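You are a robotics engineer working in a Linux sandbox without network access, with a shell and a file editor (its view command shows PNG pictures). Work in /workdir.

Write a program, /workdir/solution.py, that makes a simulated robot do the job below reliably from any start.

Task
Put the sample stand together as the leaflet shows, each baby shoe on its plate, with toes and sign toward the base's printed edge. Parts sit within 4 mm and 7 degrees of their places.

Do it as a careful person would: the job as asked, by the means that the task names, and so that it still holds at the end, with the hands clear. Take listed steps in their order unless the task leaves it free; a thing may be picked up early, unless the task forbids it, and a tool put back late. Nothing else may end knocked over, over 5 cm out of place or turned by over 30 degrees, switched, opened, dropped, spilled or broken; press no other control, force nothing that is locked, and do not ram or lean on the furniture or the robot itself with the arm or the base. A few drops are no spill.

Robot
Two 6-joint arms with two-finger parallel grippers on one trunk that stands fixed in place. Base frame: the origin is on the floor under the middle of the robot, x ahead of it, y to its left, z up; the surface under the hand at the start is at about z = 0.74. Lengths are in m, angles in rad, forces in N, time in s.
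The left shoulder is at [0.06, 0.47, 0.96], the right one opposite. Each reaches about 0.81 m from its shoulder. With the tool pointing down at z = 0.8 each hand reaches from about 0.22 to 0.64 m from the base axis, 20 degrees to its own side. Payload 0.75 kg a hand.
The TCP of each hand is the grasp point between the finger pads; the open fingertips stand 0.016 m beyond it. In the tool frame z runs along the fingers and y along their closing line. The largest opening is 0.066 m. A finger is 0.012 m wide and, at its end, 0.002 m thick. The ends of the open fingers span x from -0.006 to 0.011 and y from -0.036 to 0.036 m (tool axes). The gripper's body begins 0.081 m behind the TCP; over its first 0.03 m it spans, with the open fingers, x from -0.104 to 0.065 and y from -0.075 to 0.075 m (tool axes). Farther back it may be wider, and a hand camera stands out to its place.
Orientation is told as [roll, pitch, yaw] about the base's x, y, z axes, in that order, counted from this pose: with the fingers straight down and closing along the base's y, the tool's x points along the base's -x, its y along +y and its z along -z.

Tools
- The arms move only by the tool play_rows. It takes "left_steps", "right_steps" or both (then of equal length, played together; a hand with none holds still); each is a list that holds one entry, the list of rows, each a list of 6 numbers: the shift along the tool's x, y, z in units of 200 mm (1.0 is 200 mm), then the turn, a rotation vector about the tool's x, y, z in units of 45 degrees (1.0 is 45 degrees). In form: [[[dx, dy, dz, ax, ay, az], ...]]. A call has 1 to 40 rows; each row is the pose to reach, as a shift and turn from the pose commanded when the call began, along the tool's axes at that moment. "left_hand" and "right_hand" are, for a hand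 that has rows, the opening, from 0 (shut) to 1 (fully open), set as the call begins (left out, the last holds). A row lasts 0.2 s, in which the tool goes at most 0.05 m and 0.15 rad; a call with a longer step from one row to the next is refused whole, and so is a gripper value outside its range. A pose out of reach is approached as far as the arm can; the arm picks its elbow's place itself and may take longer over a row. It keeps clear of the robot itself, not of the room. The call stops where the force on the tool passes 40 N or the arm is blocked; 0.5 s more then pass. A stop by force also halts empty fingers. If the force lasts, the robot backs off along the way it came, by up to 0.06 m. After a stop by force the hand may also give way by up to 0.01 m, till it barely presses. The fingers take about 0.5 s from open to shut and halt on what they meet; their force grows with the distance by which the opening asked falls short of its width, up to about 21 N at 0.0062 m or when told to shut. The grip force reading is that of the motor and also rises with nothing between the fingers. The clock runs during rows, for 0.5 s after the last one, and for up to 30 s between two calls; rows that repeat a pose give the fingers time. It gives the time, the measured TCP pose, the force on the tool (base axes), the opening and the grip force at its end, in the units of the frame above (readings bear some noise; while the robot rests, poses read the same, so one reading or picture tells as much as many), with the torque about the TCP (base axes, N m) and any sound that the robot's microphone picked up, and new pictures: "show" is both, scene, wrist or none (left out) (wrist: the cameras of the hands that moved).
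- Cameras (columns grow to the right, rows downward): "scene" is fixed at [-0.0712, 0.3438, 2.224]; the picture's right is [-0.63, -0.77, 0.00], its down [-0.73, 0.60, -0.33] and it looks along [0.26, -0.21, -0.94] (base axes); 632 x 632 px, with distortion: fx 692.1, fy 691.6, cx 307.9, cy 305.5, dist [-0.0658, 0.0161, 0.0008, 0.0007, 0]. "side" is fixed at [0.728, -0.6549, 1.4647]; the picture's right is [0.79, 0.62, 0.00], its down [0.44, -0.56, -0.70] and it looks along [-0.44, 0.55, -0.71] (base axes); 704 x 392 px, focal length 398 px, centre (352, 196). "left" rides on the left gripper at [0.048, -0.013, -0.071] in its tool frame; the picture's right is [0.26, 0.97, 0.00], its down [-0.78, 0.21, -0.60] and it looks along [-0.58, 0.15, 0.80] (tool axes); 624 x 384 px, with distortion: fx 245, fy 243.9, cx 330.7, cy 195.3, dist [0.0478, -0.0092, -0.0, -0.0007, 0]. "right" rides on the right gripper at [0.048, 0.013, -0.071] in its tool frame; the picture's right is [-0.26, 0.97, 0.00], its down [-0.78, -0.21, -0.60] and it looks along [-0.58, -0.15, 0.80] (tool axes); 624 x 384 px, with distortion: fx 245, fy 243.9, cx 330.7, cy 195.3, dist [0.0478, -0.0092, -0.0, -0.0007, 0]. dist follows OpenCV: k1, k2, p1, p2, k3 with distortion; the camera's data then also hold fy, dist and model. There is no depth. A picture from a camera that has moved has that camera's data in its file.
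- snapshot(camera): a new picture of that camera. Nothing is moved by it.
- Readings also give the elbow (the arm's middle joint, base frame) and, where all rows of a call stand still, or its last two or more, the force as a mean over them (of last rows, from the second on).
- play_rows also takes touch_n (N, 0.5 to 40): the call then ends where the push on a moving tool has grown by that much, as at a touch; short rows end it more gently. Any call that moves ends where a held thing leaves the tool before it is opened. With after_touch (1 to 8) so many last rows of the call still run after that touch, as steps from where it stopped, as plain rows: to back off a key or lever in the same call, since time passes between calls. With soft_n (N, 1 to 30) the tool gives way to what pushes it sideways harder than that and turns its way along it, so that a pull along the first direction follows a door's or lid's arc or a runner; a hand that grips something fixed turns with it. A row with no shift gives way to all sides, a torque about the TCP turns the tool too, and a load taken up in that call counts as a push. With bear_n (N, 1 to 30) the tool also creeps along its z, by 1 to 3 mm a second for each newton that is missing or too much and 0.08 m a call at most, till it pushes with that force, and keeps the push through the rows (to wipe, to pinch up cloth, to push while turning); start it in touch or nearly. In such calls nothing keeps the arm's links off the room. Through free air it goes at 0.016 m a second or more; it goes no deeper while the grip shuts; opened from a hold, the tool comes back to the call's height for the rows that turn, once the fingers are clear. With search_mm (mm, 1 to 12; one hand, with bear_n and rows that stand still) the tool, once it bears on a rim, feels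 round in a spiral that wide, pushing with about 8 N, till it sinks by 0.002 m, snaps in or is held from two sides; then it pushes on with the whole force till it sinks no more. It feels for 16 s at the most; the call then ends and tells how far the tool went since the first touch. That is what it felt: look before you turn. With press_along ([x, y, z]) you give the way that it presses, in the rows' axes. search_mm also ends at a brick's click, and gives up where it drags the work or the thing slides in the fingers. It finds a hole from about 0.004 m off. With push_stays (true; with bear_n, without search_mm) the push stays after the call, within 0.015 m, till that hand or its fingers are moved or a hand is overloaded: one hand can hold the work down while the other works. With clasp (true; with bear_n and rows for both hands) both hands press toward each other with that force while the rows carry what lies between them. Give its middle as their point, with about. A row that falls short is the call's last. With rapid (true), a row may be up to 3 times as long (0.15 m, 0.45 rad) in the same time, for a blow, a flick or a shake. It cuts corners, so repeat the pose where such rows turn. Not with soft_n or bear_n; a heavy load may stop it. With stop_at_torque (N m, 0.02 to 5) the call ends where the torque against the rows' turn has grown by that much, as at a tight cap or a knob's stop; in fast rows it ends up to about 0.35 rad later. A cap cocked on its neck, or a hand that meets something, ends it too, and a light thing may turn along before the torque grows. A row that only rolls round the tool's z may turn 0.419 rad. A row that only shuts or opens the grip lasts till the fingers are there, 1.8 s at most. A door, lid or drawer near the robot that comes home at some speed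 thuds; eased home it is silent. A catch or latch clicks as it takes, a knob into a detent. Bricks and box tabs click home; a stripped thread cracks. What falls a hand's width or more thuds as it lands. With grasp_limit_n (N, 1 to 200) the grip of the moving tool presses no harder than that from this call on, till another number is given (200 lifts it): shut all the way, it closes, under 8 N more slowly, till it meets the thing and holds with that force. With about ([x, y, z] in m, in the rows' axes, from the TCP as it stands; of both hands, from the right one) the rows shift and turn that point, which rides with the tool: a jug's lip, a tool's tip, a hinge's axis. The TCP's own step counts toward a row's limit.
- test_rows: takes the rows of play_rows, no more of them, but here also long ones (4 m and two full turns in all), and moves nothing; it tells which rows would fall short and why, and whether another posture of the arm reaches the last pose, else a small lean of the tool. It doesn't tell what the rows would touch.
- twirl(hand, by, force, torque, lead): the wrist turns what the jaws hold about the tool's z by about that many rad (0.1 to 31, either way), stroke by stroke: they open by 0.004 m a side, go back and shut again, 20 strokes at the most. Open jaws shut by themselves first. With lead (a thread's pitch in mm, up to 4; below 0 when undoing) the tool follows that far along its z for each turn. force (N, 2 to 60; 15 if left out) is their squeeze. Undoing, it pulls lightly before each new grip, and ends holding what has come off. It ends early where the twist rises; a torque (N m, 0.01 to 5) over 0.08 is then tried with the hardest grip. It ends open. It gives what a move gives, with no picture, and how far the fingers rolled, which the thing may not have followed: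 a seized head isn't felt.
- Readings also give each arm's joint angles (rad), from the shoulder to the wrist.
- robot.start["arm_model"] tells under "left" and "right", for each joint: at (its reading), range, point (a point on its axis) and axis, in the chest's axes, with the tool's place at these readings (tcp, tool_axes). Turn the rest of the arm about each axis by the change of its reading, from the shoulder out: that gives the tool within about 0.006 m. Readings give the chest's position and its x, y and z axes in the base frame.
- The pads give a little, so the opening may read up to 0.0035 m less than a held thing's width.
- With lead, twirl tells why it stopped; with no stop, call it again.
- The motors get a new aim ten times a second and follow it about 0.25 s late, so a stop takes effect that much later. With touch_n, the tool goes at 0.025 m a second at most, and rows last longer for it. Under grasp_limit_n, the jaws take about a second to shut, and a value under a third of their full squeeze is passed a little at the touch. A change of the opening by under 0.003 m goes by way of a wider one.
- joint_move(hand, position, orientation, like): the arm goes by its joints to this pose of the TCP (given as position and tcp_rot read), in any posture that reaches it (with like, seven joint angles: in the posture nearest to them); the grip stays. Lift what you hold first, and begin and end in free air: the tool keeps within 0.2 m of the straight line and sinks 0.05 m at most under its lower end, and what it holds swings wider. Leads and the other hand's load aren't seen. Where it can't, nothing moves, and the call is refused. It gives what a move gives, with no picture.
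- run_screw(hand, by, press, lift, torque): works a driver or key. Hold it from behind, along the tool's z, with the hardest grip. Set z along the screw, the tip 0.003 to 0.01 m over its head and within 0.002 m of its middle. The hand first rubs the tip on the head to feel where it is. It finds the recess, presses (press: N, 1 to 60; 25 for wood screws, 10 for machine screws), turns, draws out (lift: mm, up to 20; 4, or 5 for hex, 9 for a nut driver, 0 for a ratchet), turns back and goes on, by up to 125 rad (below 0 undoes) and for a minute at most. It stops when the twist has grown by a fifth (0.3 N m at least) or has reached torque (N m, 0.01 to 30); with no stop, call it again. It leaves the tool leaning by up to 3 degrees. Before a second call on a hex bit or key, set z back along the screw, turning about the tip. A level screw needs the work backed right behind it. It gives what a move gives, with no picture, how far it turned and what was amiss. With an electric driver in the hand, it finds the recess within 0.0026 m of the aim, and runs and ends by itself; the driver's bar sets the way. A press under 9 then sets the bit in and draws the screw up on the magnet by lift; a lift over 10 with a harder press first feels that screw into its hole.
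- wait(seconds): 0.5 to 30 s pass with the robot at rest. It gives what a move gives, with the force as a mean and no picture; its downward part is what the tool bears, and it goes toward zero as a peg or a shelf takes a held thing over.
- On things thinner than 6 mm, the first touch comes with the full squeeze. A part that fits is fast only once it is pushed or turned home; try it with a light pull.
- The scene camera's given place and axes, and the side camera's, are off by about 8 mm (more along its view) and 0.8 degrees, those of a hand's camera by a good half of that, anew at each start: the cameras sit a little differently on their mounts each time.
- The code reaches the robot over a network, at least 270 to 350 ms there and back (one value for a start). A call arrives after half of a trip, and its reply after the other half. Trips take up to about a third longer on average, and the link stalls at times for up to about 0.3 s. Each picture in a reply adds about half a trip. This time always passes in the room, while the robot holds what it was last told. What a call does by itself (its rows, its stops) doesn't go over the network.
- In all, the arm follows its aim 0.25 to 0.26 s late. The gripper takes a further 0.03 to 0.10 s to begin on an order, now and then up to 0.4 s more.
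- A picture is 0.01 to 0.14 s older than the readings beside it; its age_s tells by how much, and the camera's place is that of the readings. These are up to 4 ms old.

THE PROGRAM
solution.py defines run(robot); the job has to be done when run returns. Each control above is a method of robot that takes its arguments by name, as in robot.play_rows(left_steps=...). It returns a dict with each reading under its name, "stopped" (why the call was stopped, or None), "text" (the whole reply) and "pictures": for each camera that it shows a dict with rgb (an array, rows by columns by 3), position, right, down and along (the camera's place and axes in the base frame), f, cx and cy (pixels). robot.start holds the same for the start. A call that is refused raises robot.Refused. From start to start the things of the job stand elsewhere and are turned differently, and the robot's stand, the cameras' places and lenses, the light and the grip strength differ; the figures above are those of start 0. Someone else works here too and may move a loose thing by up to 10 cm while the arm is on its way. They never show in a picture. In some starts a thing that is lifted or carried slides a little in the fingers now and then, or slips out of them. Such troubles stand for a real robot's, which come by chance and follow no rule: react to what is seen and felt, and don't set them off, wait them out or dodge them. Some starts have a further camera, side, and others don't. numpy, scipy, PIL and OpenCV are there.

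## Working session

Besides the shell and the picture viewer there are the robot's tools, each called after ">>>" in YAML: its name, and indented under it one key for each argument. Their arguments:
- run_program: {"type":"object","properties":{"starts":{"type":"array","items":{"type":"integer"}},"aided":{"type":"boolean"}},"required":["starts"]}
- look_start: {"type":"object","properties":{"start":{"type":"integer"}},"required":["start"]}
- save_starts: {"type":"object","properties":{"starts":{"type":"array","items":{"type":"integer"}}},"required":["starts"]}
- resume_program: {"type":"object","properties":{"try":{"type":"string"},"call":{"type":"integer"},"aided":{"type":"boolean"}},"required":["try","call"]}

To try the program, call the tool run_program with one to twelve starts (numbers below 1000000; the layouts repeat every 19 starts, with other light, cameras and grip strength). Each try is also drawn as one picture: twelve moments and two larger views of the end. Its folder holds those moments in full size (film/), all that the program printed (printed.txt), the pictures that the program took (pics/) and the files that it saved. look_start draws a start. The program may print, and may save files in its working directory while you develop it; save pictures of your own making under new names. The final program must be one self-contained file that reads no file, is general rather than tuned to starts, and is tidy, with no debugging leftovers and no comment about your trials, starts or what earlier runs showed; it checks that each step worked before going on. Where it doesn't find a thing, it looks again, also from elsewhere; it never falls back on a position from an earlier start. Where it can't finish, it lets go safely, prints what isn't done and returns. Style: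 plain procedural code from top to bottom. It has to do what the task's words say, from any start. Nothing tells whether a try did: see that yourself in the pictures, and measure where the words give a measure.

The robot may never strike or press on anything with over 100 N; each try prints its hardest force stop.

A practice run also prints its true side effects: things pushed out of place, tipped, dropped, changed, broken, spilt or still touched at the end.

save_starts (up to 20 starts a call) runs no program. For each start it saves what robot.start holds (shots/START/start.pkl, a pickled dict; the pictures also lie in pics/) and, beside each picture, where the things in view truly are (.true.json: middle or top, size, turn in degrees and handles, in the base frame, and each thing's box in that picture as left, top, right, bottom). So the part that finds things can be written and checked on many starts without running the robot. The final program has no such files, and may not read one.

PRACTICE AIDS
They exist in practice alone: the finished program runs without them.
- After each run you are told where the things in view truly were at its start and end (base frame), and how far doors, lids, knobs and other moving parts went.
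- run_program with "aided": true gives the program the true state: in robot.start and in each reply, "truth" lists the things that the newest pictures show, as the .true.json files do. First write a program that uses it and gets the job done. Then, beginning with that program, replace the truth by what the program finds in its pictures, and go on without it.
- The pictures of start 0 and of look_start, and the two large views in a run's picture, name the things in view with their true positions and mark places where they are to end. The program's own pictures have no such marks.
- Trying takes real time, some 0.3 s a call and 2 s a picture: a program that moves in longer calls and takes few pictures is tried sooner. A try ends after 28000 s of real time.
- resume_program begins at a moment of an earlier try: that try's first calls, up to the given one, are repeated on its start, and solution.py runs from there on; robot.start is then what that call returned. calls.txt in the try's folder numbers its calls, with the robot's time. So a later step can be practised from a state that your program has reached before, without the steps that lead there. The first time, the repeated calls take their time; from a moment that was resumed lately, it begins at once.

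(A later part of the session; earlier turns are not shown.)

>>> run_program:
  starts: [405,416,417,418,419,420,421,422,423,424,425,426]
  aided: true

```text
start 405: the program ran to its end; ended at 1408 s after 487 calls; force stops 0; side effects: none; picture: runs/032_start405/film.png
truly, at the start (base frame, m): stand base middle [0.439, 0.109, 0.752], turned -2.0 degrees; short post middle [0.42, 0.512, 0.767], turned 58.0 degrees; shoe plate middle [0.272, 0.633, 0.752], turned -10.0 degrees; yellow baby shoe middle [0.301, -0.178, 0.773], turned -83.0 degrees; medium post middle [0.649, 0.341, 0.787], turned -59.0 degrees; shoe plate middle [0.269, 0.452, 0.752], turned -98.0 degrees; pink baby shoe middle [0.344, -0.307, 0.773], turned -72.0 degrees; long post middle [0.597, 0.426, 0.802], turned -59.0 degrees; shoe plate middle [0.27, 0.278, 0.752], turned 85.0 degrees; light blue baby shoe middle [0.294, -0.07, 0.773], turned -81.0 degrees; sign post middle [0.505, 0.606, 0.831], turned 101.0 degrees; purple sign middle [0.511, -0.161, 0.781], turned -109.0 degrees; shoe strap middle [0.309, -0.177, 0.79], turned to -0.0 degrees (shut 0.0, open 110.0); shoe strap middle [0.302, -0.069, 0.79], turned to -0.0 degrees (shut 0.0, open 110.0); shoe strap middle [0.351, -0.305, 0.79], turned to -0.0 degrees (shut 0.0, open 110.0); sign block middle [0.511, -0.161, 0.749], turned -109.0 degrees
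truly, at the end (base frame, m): stand base middle [0.439, 0.109, 0.752], turned -2.0 degrees; short post middle [0.339, 0.087, 0.773], turned -2.0 degrees; shoe plate middle [0.339, 0.088, 0.799], turned 178.0 degrees; yellow baby shoe middle [0.339, 0.092, 0.839], turned 178.0 degrees; medium post middle [0.439, 0.084, 0.788], turned -92.0 degrees; shoe plate middle [0.538, 0.082, 0.859], turned 180.0 degrees; pink baby shoe middle [0.439, 0.088, 0.869], turned 178.0 degrees; long post middle [0.539, 0.081, 0.803], turned -91.0 degrees; shoe plate middle [0.438, 0.085, 0.829], turned 178.0 degrees; light blue baby shoe middle [0.537, 0.086, 0.899], turned 179.0 degrees; sign post middle [0.442, 0.191, 0.837], turned -2.0 degrees; purple sign middle [0.441, 0.191, 0.951], turned -2.0 degrees
truly, parts that move: shoe strap turns from 0 (shut) to 110 (open) degrees: -0 at the start, -0 to -0 on the way, 0 at the end; shoe strap turns from 0 (shut) to 110 (open) degrees: -0 at the start, -0 to -0 on the way, -0 at the end; shoe strap turns from 0 (shut) to 110 (open) degrees: -0 at the start, -0 to -0 on the way, -0 at the end; shoe strap turns from 0 (shut) to 110 (open) degrees: -0 at the start, -0 to -0 on the way, -0 at the end; shoe strap turns from 0 (shut) to 110 (open) degrees: 0 at the start, 0 to 0 on the way, 0 at the end; shoe strap turns from 0 (shut) to 110 (open) degrees: 0 at the start, 0 to 0 on the way, 0 at the end; shoe strap turns from 0 (shut) to 110 (open) degrees: 0 at the start, 0 to 0 on the way, 0 at the end; shoe strap turns from 0 (shut) to 110 (open) degrees: 0 at the start, 0 to 0 on the way, 0 at the end
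the left hand was stopped: stopped in row 12 (left hand): the held thing left the tool; the commanded pose is now the measured one
the stand is put together

start 416: the program ran to its end; ended at 1398 s after 462 calls; force stops 0; side effects: none; picture: runs/032_start416/film.png
truly, at the start (base frame, m): stand base middle [0.426, 0.191, 0.752], turned -98.0 degrees; short post middle [0.597, 0.322, 0.767], turned -102.0 degrees; shoe plate middle [0.375, 0.66, 0.752], turned 110.0 degrees; yellow baby shoe middle [0.309, -0.152, 0.773], turned -101.0 degrees; medium post middle [0.528, 0.449, 0.787], turned -87.0 degrees; shoe plate middle [0.353, 0.519, 0.752], turned -114.0 degrees; pink baby shoe middle [0.537, -0.283, 0.773], turned 20.0 degrees; long post middle [0.523, 0.549, 0.802], turned -87.0 degrees; shoe plate middle [0.386, 0.41, 0.752], turned -92.0 degrees; light blue baby shoe middle [0.422, -0.038, 0.773], turned -102.0 degrees; sign post middle [0.637, 0.372, 0.831], turned 57.0 degrees; purple sign middle [0.58, -0.076, 0.781], turned -60.0 degrees; shoe strap middle [0.316, -0.154, 0.79], turned to -0.0 degrees (shut 0.0, open 110.0); shoe strap middle [0.535, -0.276, 0.79], turned to -0.0 degrees (shut 0.0, open 110.0); shoe strap middle [0.429, -0.04, 0.79], turned to -0.0 degrees (shut 0.0, open 110.0); sign block middle [0.58, -0.076, 0.749], turned -60.0 degrees
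truly, at the end (base frame, m): stand base middle [0.426, 0.191, 0.752], turned -98.0 degrees; short post middle [0.416, 0.293, 0.773], turned 82.0 degrees; shoe plate middle [0.417, 0.293, 0.799], turned 83.0 degrees; yellow baby shoe middle [0.42, 0.292, 0.839], turned 83.0 degrees; medium post middle [0.402, 0.194, 0.788], turned 172.0 degrees; shoe plate middle [0.389, 0.095, 0.859], turned 83.0 degrees; pink baby shoe middle [0.407, 0.193, 0.869], turned 82.0 degrees; long post middle [0.388, 0.095, 0.803], turned 172.0 degrees; shoe plate middle [0.403, 0.194, 0.829], turned 82.0 degrees; light blue baby shoe middle [0.393, 0.095, 0.899], turned 82.0 degrees; sign post middle [0.508, 0.179, 0.837], turned -98.0 degrees; purple sign middle [0.508, 0.179, 0.951], turned -98.0 degrees; shoe strap middle [0.413, 0.293, 0.856], turned to -0.0 degrees (shut 0.0, open 110.0); post rack middle [0.524, 0.524, 0.75], turned -87.0 degrees; shoe strap middle [0.399, 0.195, 0.886], turned to -0.0 degrees (shut 0.0, open 110.0)
truly, parts that move: shoe strap turns from 0 (shut) to 110 (open) degrees: -0 at the start, -0 to -0 on the way, -0 at the end; shoe strap turns from 0 (shut) to 110 (open) degrees: -0 at the start, -0 to -0 on the way, -0 at the end; shoe strap turns from 0 (shut) to 110 (open) degrees: -0 at the start, -0 to -0 on the way, -0 at the end; shoe strap turns from 0 (shut) to 110 (open) degrees: -0 at the start, -0 to -0 on the way, -0 at the end; shoe strap turns from 0 (shut) to 110 (open) degrees: -0 at the start, -0 to -0 on the way, -0 at the end; shoe strap turns from 0 (shut) to 110 (open) degrees: -0 at the start, -0 to -0 on the way, -0 at the end; shoe strap turns from 0 (shut) to 110 (open) degrees: -0 at the start, -0 to -0 on the way, -0 at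 the end; shoe strap turns from 0 (shut) to 110 (open) degrees: -0 at the start, -0 to -0 on the way, -0 at the end
the stand is put together

start 417: the program ran to its end; ended at 1519 s after 529 calls; force stops 0; side effects: none; picture: runs/032_start417/film.png
truly, at the start (base frame, m): stand base middle [0.521, 0.274, 0.752], turned -170.0 degrees; short post middle [0.744, 0.669, 0.767], turned 71.0 degrees; shoe plate middle [0.489, 0.79, 0.752], turned 11.0 degrees; yellow baby shoe middle [0.466, -0.052, 0.773], turned -94.0 degrees; medium post middle [0.627, 0.483, 0.787], turned -91.0 degrees; shoe plate middle [0.406, 0.643, 0.752], turned -86.0 degrees; pink baby shoe middle [0.412, -0.183, 0.773], turned 108.0 degrees; long post middle [0.628, 0.583, 0.802], turned -91.0 degrees; shoe plate middle [0.431, 0.505, 0.752], turned -112.0 degrees; light blue baby shoe middle [0.47, 0.059, 0.773], turned -87.0 degrees; sign post middle [0.82, 0.43, 0.831], turned -180.0 degrees; purple sign middle [0.604, 0.023, 0.781], turned -99.0 degrees; shoe strap middle [0.405, -0.185, 0.79], turned to -0.0 degrees (shut 0.0, open 110.0); shoe strap middle [0.473, -0.053, 0.79], turned to -0.0 degrees (shut 0.0, open 110.0); shoe strap middle [0.478, 0.06, 0.79], turned to -0.0 degrees (shut 0.0, open 110.0); sign block middle [0.604, 0.023, 0.749], turned -99.0 degrees
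truly, at the end (base frame, m): stand base middle [0.521, 0.274, 0.752], turned -170.0 degrees; short post middle [0.616, 0.316, 0.773], turned 10.0 degrees; shoe plate middle [0.616, 0.315, 0.799], turned 10.0 degrees; yellow baby shoe middle [0.617, 0.311, 0.839], turned 10.0 degrees; medium post middle [0.517, 0.298, 0.788], turned -170.0 degrees; shoe plate middle [0.419, 0.28, 0.859], turned 10.0 degrees; pink baby shoe middle [0.519, 0.294, 0.869], turned 10.0 degrees; long post middle [0.419, 0.281, 0.803], turned -170.0 degrees; shoe plate middle [0.518, 0.298, 0.829], turned 10.0 degrees; light blue baby shoe middle [0.42, 0.276, 0.899], turned 10.0 degrees; sign post middle [0.536, 0.193, 0.837], turned -170.0 degrees; purple sign middle [0.536, 0.193, 0.951], turned -170.0 degrees; shoe strap middle [0.419, 0.284, 0.916], turned to -0.0 degrees (shut 0.0, open 110.0); shoe strap middle [0.518, 0.301, 0.886], turned to -0.0 degrees (shut 0.0, open 110.0); shoe strap middle [0.616, 0.318, 0.856], turned to -0.0 degrees (shut 0.0, open 110.0)
truly, parts that move: shoe strap turns from 0 (shut) to 110 (open) degrees: -0 at the start, -0 to -0 on the way, -0 at the end; shoe strap turns from 0 (shut) to 110 (open) degrees: -0 at the start, -0 to -0 on the way, -0 at the end; shoe strap turns from 0 (shut) to 110 (open) degrees: -0 at the start, -0 to -0 on the way, -0 at the end; shoe strap turns from 0 (shut) to 110 (open) degrees: -0 at the start, -0 to -0 on the way, -0 at the end; shoe strap turns from 0 (shut) to 110 (open) degrees: -0 at the start, -0 to -0 on the way, -0 at the end; shoe strap turns from 0 (shut) to 110 (open) degrees: -0 at the start, -0 to -0 on the way, -0 at the end; shoe strap turns from 0 (shut) to 110 (open) degrees: -0 at the start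, -0 to -0 on the way, -0 at the end; shoe strap turns from 0 (shut) to 110 (open) degrees: -0 at the start, -0 to -0 on the way, -0 at the end
the pink shoe isn't seen where it was
the sign doesn't go in
the stand is put together

start 418: the program ran to its end; ended at 1264 s after 423 calls; force stops 0; side effects: none; picture: runs/032_start418/film.png
truly, at the start (base frame, m): stand base middle [0.457, 0.142, 0.752], turned -100.0 degrees; short post middle [0.396, 0.504, 0.767], turned -14.0 degrees; shoe plate middle [0.297, 0.606, 0.752], turned -144.0 degrees; yellow baby shoe middle [0.348, -0.195, 0.773], turned -107.0 degrees; medium post middle [0.495, 0.392, 0.787], turned -87.0 degrees; shoe plate middle [0.288, 0.455, 0.752], turned 99.0 degrees; pink baby shoe middle [0.338, -0.377, 0.773], turned 91.0 degrees; long post middle [0.489, 0.492, 0.802], turned -87.0 degrees; shoe plate middle [0.319, 0.365, 0.752], turned -88.0 degrees; light blue baby shoe middle [0.301, -0.084, 0.773], turned -78.0 degrees; sign post middle [0.467, 0.349, 0.831], turned -179.0 degrees; purple sign middle [0.491, -0.133, 0.781], turned -107.0 degrees; shoe strap middle [0.355, -0.197, 0.79], turned to -0.0 degrees (shut 0.0, open 110.0); shoe strap middle [0.309, -0.083, 0.79], turned to -0.0 degrees (shut 0.0, open 110.0); shoe strap middle [0.331, -0.377, 0.79], turned to -0.0 degrees (shut 0.0, open 110.0); post rack middle [0.49, 0.467, 0.75], turned -87.0 degrees
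truly, at the end (base frame, m): stand base middle [0.457, 0.142, 0.752], turned -100.0 degrees; short post middle [0.45, 0.245, 0.773], turned -10.0 degrees; shoe plate middle [0.451, 0.245, 0.799], turned 80.0 degrees; yellow baby shoe middle [0.454, 0.245, 0.839], turned 80.0 degrees; medium post middle [0.433, 0.147, 0.788], turned -100.0 degrees; shoe plate middle [0.416, 0.048, 0.859], turned 80.0 degrees; pink baby shoe middle [0.437, 0.146, 0.869], turned 80.0 degrees; long post middle [0.415, 0.048, 0.803], turned 80.0 degrees; shoe plate middle [0.434, 0.147, 0.829], turned 80.0 degrees; light blue baby shoe middle [0.419, 0.048, 0.899], turned 80.0 degrees; sign post middle [0.538, 0.128, 0.837], turned -100.0 degrees; purple sign middle [0.537, 0.127, 0.951], turned -100.0 degrees; post rack middle [0.49, 0.467, 0.75], turned -87.0 degrees; shoe strap middle [0.447, 0.246, 0.856], turned to -0.0 degrees (shut 0.0, open 110.0)
truly, parts that move: shoe strap turns from 0 (shut) to 110 (open) degrees: -0 at the start, -0 to -0 on the way, -0 at the end; shoe strap turns from 0 (shut) to 110 (open) degrees: -0 at the start, -0 to -0 on the way, -0 at the end; shoe strap turns from 0 (shut) to 110 (open) degrees: -0 at the start, -0 to -0 on the way, -0 at the end; shoe strap turns from 0 (shut) to 110 (open) degrees: -0 at the start, -0 to -0 on the way, -0 at the end; shoe strap turns from 0 (shut) to 110 (open) degrees: -0 at the start, -0 to -0 on the way, -0 at the end; shoe strap turns from 0 (shut) to 110 (open) degrees: -0 at the start, -0 to -0 on the way, -0 at the end; shoe strap turns from 0 (shut) to 110 (open) degrees: -0 at the start, -0 to -0 on the way, -0 at the end; shoe strap turns from 0 (shut) to 110 (open) degrees: -0 at the start, -0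 to -0 on the way, -0 at the end
the high plate isn't seen where it was
the stand is put together

start 419: the program ran to its end; ended at 1198 s after 413 calls; force stops 0; side effects: none; picture: runs/032_start419/film.png
truly, at the start (base frame, m): stand base middle [0.339, 0.204, 0.752], turned -93.0 degrees; short post middle [0.504, 0.296, 0.767], turned 8.0 degrees; shoe plate middle [0.282, 0.609, 0.752], turned -74.0 degrees; yellow baby shoe middle [0.359, -0.108, 0.773], turned 55.0 degrees; medium post middle [0.582, 0.39, 0.787], turned -84.0 degrees; shoe plate middle [0.317, 0.507, 0.752], turned -94.0 degrees; pink baby shoe middle [0.374, -0.323, 0.773], turned 95.0 degrees; long post middle [0.571, 0.489, 0.802], turned -84.0 degrees; shoe plate middle [0.39, 0.409, 0.752], turned -89.0 degrees; light blue baby shoe middle [0.54, 0.054, 0.773], turned 1.0 degrees; sign post middle [0.422, 0.722, 0.831], turned -135.0 degrees; purple sign middle [0.519, -0.102, 0.781], turned -123.0 degrees; shoe strap middle [0.353, -0.104, 0.79], turned to -0.0 degrees (shut 0.0, open 110.0); shoe strap middle [0.366, -0.324, 0.79], turned to -0.0 degrees (shut 0.0, open 110.0); shoe strap middle [0.54, 0.061, 0.79], turned to -0.0 degrees (shut 0.0, open 110.0); sign block middle [0.519, -0.102, 0.749], turned -123.0 degrees
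truly, at the end (base frame, m): stand base middle [0.339, 0.203, 0.752], turned -93.0 degrees; short post middle [0.32, 0.305, 0.773], turned 87.0 degrees; shoe plate middle [0.31, 0.105, 0.859], turned 87.0 degrees; yellow baby shoe middle [0.325, 0.305, 0.839], turned 87.0 degrees; medium post middle [0.314, 0.205, 0.788], turned 87.0 degrees; shoe plate middle [0.321, 0.305, 0.799], turned 87.0 degrees; pink baby shoe middle [0.319, 0.205, 0.869], turned 86.0 degrees; long post middle [0.309, 0.105, 0.803], turned 87.0 degrees; shoe plate middle [0.315, 0.205, 0.829], turned 86.0 degrees; light blue baby shoe middle [0.312, 0.106, 0.899], turned 86.0 degrees; sign post middle [0.421, 0.199, 0.837], turned -93.0 degrees; purple sign middle [0.421, 0.199, 0.951], turned -93.0 degrees; shoe strap middle [0.317, 0.306, 0.856], turned to -0.0 degrees (shut 0.0, open 110.0); shoe strap middle [0.312, 0.205, 0.886], turned to -0.0 degrees (shut 0.0, open 110.0); post rack middle [0.574, 0.464, 0.75], turned -84.0 degrees
truly, parts that move: shoe strap turns from 0 (shut) to 110 (open) degrees: -0 at the start, -0 to -0 on the way, -0 at the end; shoe strap turns from 0 (shut) to 110 (open) degrees: -0 at the start, -0 to -0 on the way, -0 at the end; shoe strap turns from 0 (shut) to 110 (open) degrees: -0 at the start, -0 to -0 on the way, -0 at the end; shoe strap turns from 0 (shut) to 110 (open) degrees: -0 at the start, -0 to -0 on the way, -0 at the end; shoe strap turns from 0 (shut) to 110 (open) degrees: -0 at the start, -0 to -0 on the way, -0 at the end; shoe strap turns from 0 (shut) to 110 (open) degrees: -0 at the start, -0 to -0 on the way, -0 at the end; shoe strap turns from 0 (shut) to 110 (open) degrees: -0 at the start, -0 to -0 on the way, -0 at the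 end; shoe strap turns from 0 (shut) to 110 (open) degrees: -0 at the start, -0 to -0 on the way, -0 at the end
the stand is put together

start 420: the program ran to its end; ended at 1183 s after 389 calls; force stops 0; side effects: none; picture: runs/032_start420/film.png
truly, at the start (base frame, m): stand base middle [0.359, 0.325, 0.752], turned -107.0 degrees; short post middle [0.424, 0.58, 0.767], turned -148.0 degrees; shoe plate middle [0.408, 0.854, 0.752], turned 90.0 degrees; yellow baby shoe middle [0.598, 0.17, 0.773], turned 1.0 degrees; medium post middle [0.577, 0.607, 0.787], turned -79.0 degrees; shoe plate middle [0.258, 0.713, 0.752], turned -13.0 degrees; pink baby shoe middle [0.294, -0.159, 0.773], turned -61.0 degrees; long post middle [0.558, 0.705, 0.802], turned -79.0 degrees; shoe plate middle [0.263, 0.561, 0.752], turned -90.0 degrees; light blue baby shoe middle [0.345, -0.026, 0.773], turned -106.0 degrees; sign post middle [0.628, 0.482, 0.831], turned 1.0 degrees; purple sign middle [0.506, 0.009, 0.781], turned -87.0 degrees; shoe strap middle [0.352, -0.029, 0.79], turned to -0.0 degrees (shut 0.0, open 110.0); shoe strap middle [0.301, -0.156, 0.79], turned to -0.0 degrees (shut 0.0, open 110.0); sign block middle [0.506, 0.009, 0.749], turned -87.0 degrees; shoe strap middle [0.598, 0.177, 0.79], turned to -0.0 degrees (shut 0.0, open 110.0)
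truly, at the end (base frame, m): stand base middle [0.359, 0.325, 0.752], turned -107.0 degrees; short post middle [0.364, 0.428, 0.773], turned 163.0 degrees; shoe plate middle [0.366, 0.428, 0.799], turned 73.0 degrees; yellow baby shoe middle [0.369, 0.427, 0.839], turned 72.0 degrees; medium post middle [0.335, 0.332, 0.788], turned 163.0 degrees; shoe plate middle [0.336, 0.332, 0.829], turned 72.0 degrees; pink baby shoe middle [0.34, 0.331, 0.869], turned 72.0 degrees; long post middle [0.306, 0.236, 0.803], turned 73.0 degrees; shoe plate middle [0.306, 0.236, 0.859], turned 73.0 degrees; light blue baby shoe middle [0.31, 0.235, 0.899], turned 73.0 degrees; sign post middle [0.437, 0.301, 0.837], turned 73.0 degrees; purple sign middle [0.437, 0.301, 0.951], turned -107.0 degrees; shoe strap middle [0.362, 0.43, 0.856], turned to -0.0 degrees (shut 0.0, open 110.0); shoe strap middle [0.333, 0.334, 0.886], turned to -0.0 degrees (shut 0.0, open 110.0); shoe strap middle [0.303, 0.237, 0.916], turned to -0.0 degrees (shut 0.0, open 110.0)
truly, parts that move: shoe strap turns from 0 (shut) to 110 (open) degrees: -0 at the start, -0 to -0 on the way, -0 at the end; shoe strap turns from 0 (shut) to 110 (open) degrees: -0 at the start, -0 to -0 on the way, 0 at the end; shoe strap turns from 0 (shut) to 110 (open) degrees: -0 at the start, -0 to -0 on the way, -0 at the end; shoe strap turns from 0 (shut) to 110 (open) degrees: -0 at the start, -0 to -0 on the way, -0 at the end; shoe strap turns from 0 (shut) to 110 (open) degrees: -0 at the start, -0 to -0 on the way, -0 at the end; shoe strap turns from 0 (shut) to 110 (open) degrees: -0 at the start, -0 to -0 on the way, -0 at the end; shoe strap turns from 0 (shut) to 110 (open) degrees: -0 at the start,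 -0 to -0 on the way, -0 at the end; shoe strap turns from 0 (shut) to 110 (open) degrees: -0 at the start, -0 to -0 on the way, -0 at the end
the stand is put together

start 421: the program ran to its end; ended at 1334 s after 453 calls; force stops 0; side effects: none; picture: runs/032_start421/film.png
truly, at the start (base frame, m): stand base middle [0.481, 0.245, 0.752], turned -86.0 degrees; short post middle [0.623, 0.32, 0.767], turned 108.0 degrees; shoe plate middle [0.488, 0.705, 0.752], turned -3.0 degrees; yellow baby shoe middle [0.406, -0.088, 0.773], turned -83.0 degrees; medium post middle [0.599, 0.496, 0.787], turned -86.0 degrees; shoe plate middle [0.427, 0.574, 0.752], turned -87.0 degrees; pink baby shoe middle [0.459, -0.224, 0.773], turned 159.0 degrees; long post middle [0.593, 0.596, 0.802], turned -86.0 degrees; shoe plate middle [0.457, 0.463, 0.752], turned -85.0 degrees; light blue baby shoe middle [0.362, 0.02, 0.773], turned -83.0 degrees; sign post middle [0.759, 0.423, 0.831], turned -13.0 degrees; purple sign middle [0.584, -0.085, 0.781], turned -106.0 degrees; shoe strap middle [0.413, -0.088, 0.79], turned to -0.0 degrees (shut 0.0, open 110.0); shoe strap middle [0.369, 0.021, 0.79], turned to -0.0 degrees (shut 0.0, open 110.0); shoe strap middle [0.456, -0.231, 0.79], turned to -0.0 degrees (shut 0.0, open 110.0); sign block middle [0.584, -0.085, 0.749], turned -106.0 degrees
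truly, at the end (base frame, m): stand base middle [0.481, 0.245, 0.752], turned -86.0 degrees; short post middle [0.449, 0.343, 0.773], turned 4.0 degrees; shoe plate middle [0.451, 0.343, 0.799], turned 94.0 degrees; yellow baby shoe middle [0.454, 0.344, 0.839], turned 94.0 degrees; medium post middle [0.456, 0.244, 0.788], turned 94.0 degrees; shoe plate middle [0.457, 0.244, 0.829], turned 94.0 degrees; pink baby shoe middle [0.461, 0.245, 0.869], turned 94.0 degrees; long post middle [0.463, 0.144, 0.803], turned 94.0 degrees; shoe plate middle [0.464, 0.145, 0.859], turned 95.0 degrees; light blue baby shoe middle [0.467, 0.146, 0.899], turned 94.0 degrees; sign post middle [0.563, 0.251, 0.837], turned -85.0 degrees; purple sign middle [0.563, 0.251, 0.951], turned -85.0 degrees; shoe strap middle [0.447, 0.343, 0.856], turned to -0.0 degrees (shut 0.0, open 110.0); shoe strap middle [0.453, 0.245, 0.886], turned to -0.0 degrees (shut 0.0, open 110.0)
truly, parts that move: shoe strap turns from 0 (shut) to 110 (open) degrees: -0 at the start, -0 to -0 on the way, -0 at the end; shoe strap turns from 0 (shut) to 110 (open) degrees: -0 at the start, -0 to -0 on the way, -0 at the end; shoe strap turns from 0 (shut) to 110 (open) degrees: -0 at the start, -0 to -0 on the way, -0 at the end; shoe strap turns from 0 (shut) to 110 (open) degrees: -0 at the start, -0 to -0 on the way, -0 at the end; shoe strap turns from 0 (shut) to 110 (open) degrees: -0 at the start, -0 to -0 on the way, -0 at the end; shoe strap turns from 0 (shut) to 110 (open) degrees: -0 at the start, -0 to -0 on the way, -0 at the end; shoe strap turns from 0 (shut) to 110 (open) degrees: -0 at the start, -0 to -0 on the way, -0 at the end; shoe strap turns from 0 (shut) to 110 (open) degrees: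 -0 at the start, -0 to -0 on the way, -0 at the end
the stand is put together

start 422: the program ran to its end; ended at 1345 s after 445 calls; force stops 0; side effects: none; picture: runs/032_start422/film.png
truly, at the start (base frame, m): stand base middle [0.513, 0.208, 0.752], turned 173.0 degrees; short post middle [0.568, 0.692, 0.767], turned -108.0 degrees; shoe plate middle [0.412, 0.732, 0.752], turned 93.0 degrees; yellow baby shoe middle [0.434, -0.069, 0.773], turned -86.0 degrees; medium post middle [0.716, 0.478, 0.787], turned -81.0 degrees; shoe plate middle [0.385, 0.581, 0.752], turned 60.0 degrees; pink baby shoe middle [0.449, -0.211, 0.773], turned -135.0 degrees; long post middle [0.7, 0.577, 0.802], turned -81.0 degrees; shoe plate middle [0.552, 0.435, 0.752], turned -95.0 degrees; light blue baby shoe middle [0.386, 0.035, 0.773], turned -85.0 degrees; sign post middle [0.598, 0.589, 0.831], turned 81.0 degrees; purple sign middle [0.596, -0.082, 0.781], turned -80.0 degrees; shoe strap middle [0.441, -0.068, 0.79], turned to -0.0 degrees (shut 0.0, open 110.0); shoe strap middle [0.454, -0.217, 0.79], turned to -0.0 degrees (shut 0.0, open 110.0); shoe strap middle [0.394, 0.035, 0.79], turned to -0.0 degrees (shut 0.0, open 110.0); sign block middle [0.596, -0.082, 0.749], turned -80.0 degrees
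truly, at the end (base frame, m): stand base middle [0.513, 0.208, 0.752], turned 173.0 degrees; short post middle [0.615, 0.22, 0.773], turned -98.0 degrees; shoe plate middle [0.417, 0.245, 0.859], turned -7.0 degrees; yellow baby shoe middle [0.614, 0.217, 0.839], turned -7.0 degrees; medium post middle [0.516, 0.233, 0.788], turned 173.0 degrees; shoe plate middle [0.616, 0.219, 0.799], turned -9.0 degrees; pink baby shoe middle [0.516, 0.228, 0.869], turned -7.0 degrees; long post middle [0.417, 0.246, 0.803], turned 83.0 degrees; shoe plate middle [0.516, 0.232, 0.829], turned -7.0 degrees; light blue baby shoe middle [0.416, 0.241, 0.899], turned -6.0 degrees; sign post middle [0.502, 0.127, 0.837], turned -7.0 degrees; purple sign middle [0.503, 0.127, 0.951], turned 173.0 degrees; shoe strap middle [0.417, 0.249, 0.916], turned to -0.0 degrees (shut 0.0, open 110.0); shoe strap middle [0.517, 0.236, 0.886], turned to -0.0 degrees (shut 0.0, open 110.0)
truly, parts that move: shoe strap turns from 0 (shut) to 110 (open) degrees: -0 at the start, -0 to -0 on the way, -0 at the end; shoe strap turns from 0 (shut) to 110 (open) degrees: -0 at the start, -0 to -0 on the way, -0 at the end; shoe strap turns from 0 (shut) to 110 (open) degrees: -0 at the start, -0 to -0 on the way, -0 at the end; shoe strap turns from 0 (shut) to 110 (open) degrees: -0 at the start, -0 to -0 on the way, -0 at the end; shoe strap turns from 0 (shut) to 110 (open) degrees: -0 at the start, -0 to -0 on the way, -0 at the end; shoe strap turns from 0 (shut) to 110 (open) degrees: -0 at the start, -0 to -0 on the way, -0 at the end; shoe strap turns from 0 (shut) to 110 (open) degrees: -0 at the start, -0 to -0 on the way, -0 at the end; shoe strap turns from 0 (shut) to 110 (open) degrees: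 -0 at the start, -0 to -0 on the way, -0 at the end
the stand is put together

start 423: the program ran to its end; ended at 1299 s after 438 calls; force stops 0; side effects: none; picture: runs/032_start423/film.png
truly, at the start (base frame, m): stand base middle [0.337, 0.136, 0.752], turned -93.0 degrees; short post middle [0.506, 0.298, 0.767], turned -82.0 degrees; shoe plate middle [0.377, 0.597, 0.752], turned 2.0 degrees; yellow baby shoe middle [0.263, -0.165, 0.773], turned -86.0 degrees; medium post middle [0.504, 0.395, 0.787], turned -90.0 degrees; shoe plate middle [0.595, 0.264, 0.752], turned -173.0 degrees; pink baby shoe middle [0.384, -0.337, 0.773], turned -169.0 degrees; long post middle [0.503, 0.495, 0.802], turned -90.0 degrees; shoe plate middle [0.275, 0.397, 0.752], turned -103.0 degrees; light blue baby shoe middle [0.305, -0.069, 0.773], turned -89.0 degrees; sign post middle [0.428, 0.485, 0.831], turned -93.0 degrees; purple sign middle [0.493, -0.123, 0.781], turned -103.0 degrees; shoe strap middle [0.271, -0.164, 0.79], turned to -0.0 degrees (shut 0.0, open 110.0); shoe strap middle [0.312, -0.069, 0.79], turned to -0.0 degrees (shut 0.0, open 110.0); shoe strap middle [0.386, -0.344, 0.79], turned to -0.0 degrees (shut 0.0, open 110.0); sign block middle [0.493, -0.123, 0.749], turned -103.0 degrees
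truly, at the end (base frame, m): stand base middle [0.337, 0.136, 0.752], turned -93.0 degrees; short post middle [0.317, 0.237, 0.773], turned 177.0 degrees; shoe plate middle [0.314, 0.137, 0.829], turned 88.0 degrees; yellow baby shoe middle [0.322, 0.237, 0.839], turned 87.0 degrees; medium post middle [0.313, 0.137, 0.788], turned 88.0 degrees; shoe plate middle [0.318, 0.237, 0.799], turned 87.0 degrees; pink baby shoe middle [0.317, 0.138, 0.869], turned 87.0 degrees; long post middle [0.308, 0.037, 0.803], turned 177.0 degrees; shoe plate middle [0.309, 0.037, 0.859], turned 87.0 degrees; light blue baby shoe middle [0.312, 0.037, 0.899], turned 87.0 degrees; sign post middle [0.42, 0.132, 0.837], turned 87.0 degrees; purple sign middle [0.419, 0.132, 0.951], turned -93.0 degrees; shoe strap middle [0.315, 0.238, 0.856], turned to -0.0 degrees (shut 0.0, open 110.0); post rack middle [0.503, 0.47, 0.75], turned -89.0 degrees
truly, parts that move: shoe strap turns from 0 (shut) to 110 (open) degrees: -0 at the start, -0 to -0 on the way, -0 at the end; shoe strap turns from 0 (shut) to 110 (open) degrees: -0 at the start, -0 to -0 on the way, -0 at the end; shoe strap turns from 0 (shut) to 110 (open) degrees: -0 at the start, -0 to -0 on the way, -0 at the end; shoe strap turns from 0 (shut) to 110 (open) degrees: -0 at the start, -0 to -0 on the way, -0 at the end; shoe strap turns from 0 (shut) to 110 (open) degrees: -0 at the start, -0 to -0 on the way, -0 at the end; shoe strap turns from 0 (shut) to 110 (open) degrees: -0 at the start, -0 to -0 on the way, -0 at the end; shoe strap turns from 0 (shut) to 110 (open) degrees: -0 at the start, -0 to -0 on the way, -0 at the end; shoe strap turns from 0 (shut) to 110 (open) degrees: -0 at the start, -0 to -0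 on the way, -0 at the end
the stand is put together

start 424: the program ran to its end; ended at 1354 s after 459 calls; force stops 0; side effects: none; picture: runs/032_start424/film.png
truly, at the start (base frame, m): stand base middle [0.439, 0.109, 0.752], turned -2.0 degrees; short post middle [0.42, 0.512, 0.767], turned 58.0 degrees; shoe plate middle [0.272, 0.633, 0.752], turned -10.0 degrees; yellow baby shoe middle [0.301, -0.178, 0.773], turned -83.0 degrees; medium post middle [0.649, 0.341, 0.787], turned -59.0 degrees; shoe plate middle [0.269, 0.452, 0.752], turned -98.0 degrees; pink baby shoe middle [0.344, -0.307, 0.773], turned -72.0 degrees; long post middle [0.597, 0.426, 0.802], turned -59.0 degrees; shoe plate middle [0.27, 0.278, 0.752], turned 85.0 degrees; light blue baby shoe middle [0.294, -0.07, 0.773], turned -81.0 degrees; sign post middle [0.505, 0.606, 0.831], turned 101.0 degrees; purple sign middle [0.511, -0.161, 0.781], turned -109.0 degrees; shoe strap middle [0.351, -0.305, 0.79], turned to -0.0 degrees (shut 0.0, open 110.0); shoe strap middle [0.302, -0.069, 0.79], turned to -0.0 degrees (shut 0.0, open 110.0); shoe strap middle [0.309, -0.177, 0.79], turned to -0.0 degrees (shut 0.0, open 110.0); sign block middle [0.511, -0.161, 0.749], turned -109.0 degrees
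truly, at the end (base frame, m): stand base middle [0.439, 0.109, 0.752], turned -2.0 degrees; short post middle [0.339, 0.088, 0.773], turned -2.0 degrees; shoe plate middle [0.438, 0.085, 0.829], turned 178.0 degrees; yellow baby shoe middle [0.339, 0.092, 0.839], turned 178.0 degrees; medium post middle [0.439, 0.084, 0.788], turned -92.0 degrees; shoe plate middle [0.539, 0.082, 0.859], turned 178.0 degrees; pink baby shoe middle [0.439, 0.088, 0.869], turned 179.0 degrees; long post middle [0.539, 0.081, 0.803], turned -2.0 degrees; shoe plate middle [0.339, 0.089, 0.799], turned 178.0 degrees; light blue baby shoe middle [0.538, 0.085, 0.899], turned 177.0 degrees; sign post middle [0.442, 0.191, 0.837], turned -2.0 degrees; purple sign middle [0.444, 0.191, 0.951], turned -2.0 degrees
truly, parts that move: shoe strap turns from 0 (shut) to 110 (open) degrees: -0 at the start, -0 to -0 on the way, -0 at the end; shoe strap turns from 0 (shut) to 110 (open) degrees: -0 at the start, -0 to -0 on the way, -0 at the end; shoe strap turns from 0 (shut) to 110 (open) degrees: -0 at the start, -0 to -0 on the way, 0 at the end; shoe strap turns from 0 (shut) to 110 (open) degrees: -0 at the start, -0 to -0 on the way, -0 at the end; shoe strap turns from 0 (shut) to 110 (open) degrees: 0 at the start, 0 to 0 on the way, 0 at the end; shoe strap turns from 0 (shut) to 110 (open) degrees: -0 at the start, -0 to -0 on the way, -0 at the end; shoe strap turns from 0 (shut) to 110 (open) degrees: -0 at the start, -0 to -0 on the way, -0 at the end; shoe strap turns from 0 (shut) to 110 (open) degrees: -0 at the start, -0 to -0 on the way, -0 at the end
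the blue shoe isn't seen where it was
the stand is put together

start 425: the program ran to its end; ended at 1456 s after 481 calls; force stops 0; side effects: none; picture: runs/032_start425/film.png
truly, at the start (base frame, m): stand base middle [0.53, 0.14, 0.752], turned 97.0 degrees; short post middle [0.451, 0.388, 0.767], turned 42.0 degrees; shoe plate middle [0.359, 0.494, 0.752], turned -57.0 degrees; yellow baby shoe middle [0.345, -0.163, 0.773], turned 85.0 degrees; medium post middle [0.532, 0.352, 0.787], turned -89.0 degrees; shoe plate middle [0.372, 0.671, 0.752], turned -90.0 degrees; pink baby shoe middle [0.416, -0.333, 0.773], turned -94.0 degrees; long post middle [0.529, 0.452, 0.802], turned -89.0 degrees; shoe plate middle [0.329, 0.138, 0.752], turned -180.0 degrees; light blue baby shoe middle [0.311, -0.06, 0.773], turned -92.0 degrees; sign post middle [0.733, 0.409, 0.831], turned -29.0 degrees; purple sign middle [0.572, -0.145, 0.781], turned -74.0 degrees; shoe strap middle [0.338, -0.162, 0.79], turned to -0.0 degrees (shut 0.0, open 110.0); shoe strap middle [0.318, -0.06, 0.79], turned to -0.0 degrees (shut 0.0, open 110.0); shoe strap middle [0.424, -0.333, 0.79], turned to -0.0 degrees (shut 0.0, open 110.0); sign block middle [0.572, -0.145, 0.749], turned -74.0 degrees
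truly, at the end (base frame, m): stand base middle [0.53, 0.14, 0.752], turned 97.0 degrees; short post middle [0.568, 0.044, 0.773], turned -82.0 degrees; shoe plate middle [0.541, 0.242, 0.859], turned -83.0 degrees; yellow baby shoe middle [0.564, 0.042, 0.839], turned -83.0 degrees; medium post middle [0.555, 0.143, 0.788], turned 97.0 degrees; shoe plate middle [0.554, 0.143, 0.829], turned -83.0 degrees; pink baby shoe middle [0.551, 0.143, 0.869], turned -82.0 degrees; long post middle [0.542, 0.243, 0.803], turned 97.0 degrees; shoe plate middle [0.567, 0.043, 0.799], turned -82.0 degrees; light blue baby shoe middle [0.538, 0.241, 0.899], turned -83.0 degrees; sign post middle [0.449, 0.13, 0.837], turned -83.0 degrees; purple sign middle [0.449, 0.129, 0.951], turned 97.0 degrees; shoe strap middle [0.545, 0.242, 0.916], turned to -0.0 degrees (shut 0.0, open 110.0); post rack middle [0.529, 0.427, 0.75], turned -89.0 degrees
truly, parts that move: shoe strap turns from 0 (shut) to 110 (open) degrees: -0 at the start, -0 to -0 on the way, -0 at the end; shoe strap turns from 0 (shut) to 110 (open) degrees: -0 at the start, -0 to -0 on the way, -0 at the end; shoe strap turns from 0 (shut) to 110 (open) degrees: -0 at the start, -0 to -0 on the way, -0 at the end; shoe strap turns from 0 (shut) to 110 (open) degrees: -0 at the start, -0 to -0 on the way, -0 at the end; shoe strap turns from 0 (shut) to 110 (open) degrees: -0 at the start, -0 to -0 on the way, -0 at the end; shoe strap turns from 0 (shut) to 110 (open) degrees: -0 at the start, -0 to -0 on the way, -0 at the end; shoe strap turns from 0 (shut) to 110 (open) degrees: -0 at the start, -0 to -0 on the way, -0 at the end; shoe strap turns from 0 (shut) to 110 (open) degrees: -0 at the start, -0 to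 -0 on the way, -0 at the end
the yellow shoe isn't seen where it was
the stand is put together

start 426: the program ran to its end; ended at 1385 s after 453 calls; force stops 0; side effects: none; picture: runs/032_start426/film.png
truly, at the start (base frame, m): stand base middle [0.49, 0.189, 0.752], turned -13.0 degrees; short post middle [0.788, 0.308, 0.767], turned -57.0 degrees; shoe plate middle [0.463, 0.686, 0.752], turned 121.0 degrees; yellow baby shoe middle [0.402, -0.125, 0.773], turned -90.0 degrees; medium post middle [0.595, 0.445, 0.787], turned -90.0 degrees; shoe plate middle [0.459, 0.549, 0.752], turned -112.0 degrees; pink baby shoe middle [0.467, -0.244, 0.773], turned -79.0 degrees; long post middle [0.595, 0.545, 0.802], turned -90.0 degrees; shoe plate middle [0.435, 0.4, 0.752], turned -77.0 degrees; light blue baby shoe middle [0.441, 0.0, 0.773], turned -85.0 degrees; sign post middle [0.763, 0.42, 0.831], turned -6.0 degrees; purple sign middle [0.631, -0.092, 0.781], turned -76.0 degrees; shoe strap middle [0.41, -0.125, 0.79], turned to -0.0 degrees (shut 0.0, open 110.0); shoe strap middle [0.449, 0.001, 0.79], turned to -0.0 degrees (shut 0.0, open 110.0); shoe strap middle [0.475, -0.242, 0.79], turned to -0.0 degrees (shut 0.0, open 110.0); sign block middle [0.631, -0.092, 0.749], turned -76.0 degrees
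truly, at the end (base frame, m): stand base middle [0.49, 0.189, 0.752], turned -13.0 degrees; short post middle [0.388, 0.188, 0.773], turned -13.0 degrees; shoe plate middle [0.582, 0.143, 0.859], turned 167.0 degrees; yellow baby shoe middle [0.389, 0.192, 0.839], turned 167.0 degrees; medium post middle [0.485, 0.165, 0.788], turned 167.0 degrees; shoe plate middle [0.388, 0.188, 0.799], turned 167.0 degrees; pink baby shoe middle [0.485, 0.169, 0.869], turned 168.0 degrees; long post middle [0.582, 0.142, 0.803], turned 167.0 degrees; shoe plate middle [0.484, 0.166, 0.829], turned 168.0 degrees; light blue baby shoe middle [0.582, 0.146, 0.899], turned 167.0 degrees; sign post middle [0.509, 0.269, 0.837], turned -12.0 degrees; purple sign middle [0.508, 0.269, 0.951], turned -12.0 degrees
truly, parts that move: shoe strap turns from 0 (shut) to 110 (open) degrees: -0 at the start, -0 to -0 on the way, -0 at the end; shoe strap turns from 0 (shut) to 110 (open) degrees: -0 at the start, -0 to -0 on the way, -0 at the end; shoe strap turns from 0 (shut) to 110 (open) degrees: -0 at the start, -0 to -0 on the way, -0 at the end; shoe strap turns from 0 (shut) to 110 (open) degrees: -0 at the start, -0 to -0 on the way, -0 at the end; shoe strap turns from 0 (shut) to 110 (open) degrees: -0 at the start, -0 to -0 on the way, -0 at the end; shoe strap turns from 0 (shut) to 110 (open) degrees: -0 at the start, -0 to -0 on the way, -0 at the end; shoe strap turns from 0 (shut) to 110 (open) degrees: -0 at the start, -0 to -0 on the way, -0 at the end; shoe strap turns from 0 (shut) to 110 (open) degrees: -0 at the start, -0 to -0 on the way, -0 at the end
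the stand is put together
```

```bash
cd /workdir && python3 sm.py 32 | grep -v "put right\|put left\|pass_over\|rounds {}\|found $\|put together" | cut -c1-220
```

```text
===== 405 real 1699 cpu 185 MB 453
216 !! the left hand was stopped: stopped in row 12 (left hand): the held thing left the tool; the commanded pose is now the measured one
229    found True (2,2,1)y-1t0
 #299 hold MOVED[-1.7 -0. 0.5 -0.1 6.5 -0.8] w51.2 | high p T69/5 (-0,-2,1)y-2t3 | base - (0,-4,-0)y-1t0
  rounds {'long post': 6, 'low plate': 5}
  end:  yellow (1,0,0)y0t0; pink b (1,-0,0)y0t0; light  (-1,1,1)y1t0; purple (-1,0,1)y0t0;
===== 416 real 1681 cpu 169 MB 443
 #375 hold MOVED[ 0.1 -26.5 0.2 33. -0.6 -28.2] w3.8 | sign T49/37 (-6,3,1)y0t16 | sign p - (-1,-0,0)y-1t0
 #391 hold MOVED[ 0.1 4.4 -0.1 -3.6 0.2 -5.7] w3.5 | sign T68/2,T65/2 (-0,-1,0)y-1t12 | sign p T47/1,T45/0 (-0,-1,0)y-1t0
  rounds {'sign post': 5, 'sign': 6}
  end:  yellow (1,1,0)y1t0; pink b (1,1,0)y0t0; light  (-0,1,1)y0t0; purple (0,1,1)y0t0;
===== 417 real 1772 cpu 176 MB 303
 #137 hold MOVED[ 0.2 -0.9 0. 4.4 0.1 6.6] w15.1 | sign p T80/2 (-0,4,1)y1t0 | base - (-5,5,-0)y1t0
343 !! the pink shoe isn't seen where it was
346    found True (3,-1,1)y0t0
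493 !! the sign doesn't go in
  rounds {'medium post': 5, 'long post': 5, 'high plate': 5, 'sign': 25}
  end:  yellow (-1,1,0)y0t0; pink b (-2,0,0)y0t0; light  (-1,1,1)y0t0; purple (-1,0,1)y0t0;
===== 418 real 1538 cpu 170 MB 393
222 !! the high plate isn't seen where it was
224    found True (6,1,1)y-0t0
  end:  yellow (-1,-0,0)y0t0; pink b (-0,0,0)y0t0; light  (-1,-1,1)y0t0; purple (1,-1,1)y0t0;
===== 419 real 1485 cpu 149 MB 322
  end:  yellow (-1,1,0)y0t0; pink b (-1,0,0)y-1t0; light  (-2,-1,1)y-1t0; purple (-0,0,1)y0t0;
===== 420 real 1492 cpu 147 MB 458
 #135 hold MOVED[-0.3 0.1 0. 0.1 -0.6 -4.8] w14.9 | sign p T72/2,T79/2 (0,2,0)y0t1 | base T72/1,T85/1 (-1,-0,-0)y-0t0
 #359 hold MOVED[ 0.1 -0.3 -0.1 0.2 0. -5. ] w4.0 | sign T72/1,T64/1 (1,0,1)y-1t11 | sign p T59/1,T70/0 (1,-0,0)y-0t0
  end:  yellow (-0,0,0)y-1t0; pink b (-0,1,0)y-1t0; light  (0,-0,1)y0t0; purple (0,-0,1)y0t0;
===== 421 real 1627 cpu 166 MB 295
  rounds {'medium post': 10, 'low plate': 10}
  end:  yellow (-1,0,0)y0t0; pink b (-1,1,0)y0t0; light  (-2,-0,1)y0t0; purple (-0,0,1)y1t0;
===== 422 real 1590 cpu 177 MB 501
  rounds {'medium post': 10}
  end:  yellow (1,-1,0)y0t0; pink b (-1,0,0)y0t0; light  (0,-0,1)y1t0; purple (0,-0,1)y0t0;
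===== 423 real 1559 cpu 165 MB 332
 #68 conf MOVED[ 0.4 -0.9 2.6 -0.3 1.1 5.4] w35.8 | medium T81/1 (-3,2,0)y3t0
  rounds {'long post': 5}
  end:  shoe p (0,2,0)y0t0; yellow (-0,0,0)y0t0; pink b (-1,0,0)y0t0; light  (0,1,1)y0t0; purple (-0,0,1)y0t0;
===== 424 real 1600 cpu 172 MB 384
322 !! the blue shoe isn't seen where it was
328    found True (-3,1,1)y-0t0
  rounds {'low plate': 5, 'high plate': 5}
  end:  yellow (1,0,0)y0t0; pink b (1,-0,0)y1t0; light  (-0,-0,1)y-1t0; purple (2,0,1)y0t0;
===== 425 real 1668 cpu 186 MB 364
 #192 hold MOVED[-14.8 -0.6 -0.2 0.1 -4.1 -18.3] w52.4 | low pl T57/3 (-1,1,-18)y0t0 | base - (-1,1,-0)y0t0
 #219 hold MOVED[ 2.7 0.1 -0. -0.1 6.9 3. ] w51.7 | low pl T41/3 (1,-1,5)y-1t1 | base - (-1,1,-0)y0t0
 #350 hold MOVED[-2. 0.1 -0.1 0.2 6.5 -3.7] w43.3 | yellow T79/5 (1,-2,1)y-0t2 | low pl - (1,1,0)y0t0
357 !! the yellow shoe isn't seen where it was
360    found True (1,-0,1)y0t0
  rounds {'medium post': 7, 'sign post': 5}
  end:  yellow (-1,-1,0)y0t0; pink b (0,-1,0)y1t0; light  (-1,0,1)y0t0; purple (-1,-0,1)y0t0;
===== 426 real 1629 cpu 180 MB 506
 #106 conf MOVED[ 0. 0.5 -19.4 -14.2 6.8 1.9] w35.8 | short T72/12 (-1,14,3)y-19t0
 #107 conf MOVED[-0.4 -1. 15.8 15.4 -1.3 -2.4] w35.8 | short T68/15 (1,-0,0)y-3t0
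  rounds {'short post': 7, 'sign post': 5, 'middle plate': 6, 'high plate': 5}
  end:  yellow (1,1,0)y0t0; pink b (-0,-0,0)y1t0; light  (-1,-1,1)y0t0; purple (-0,-0,1)y1t0;
```

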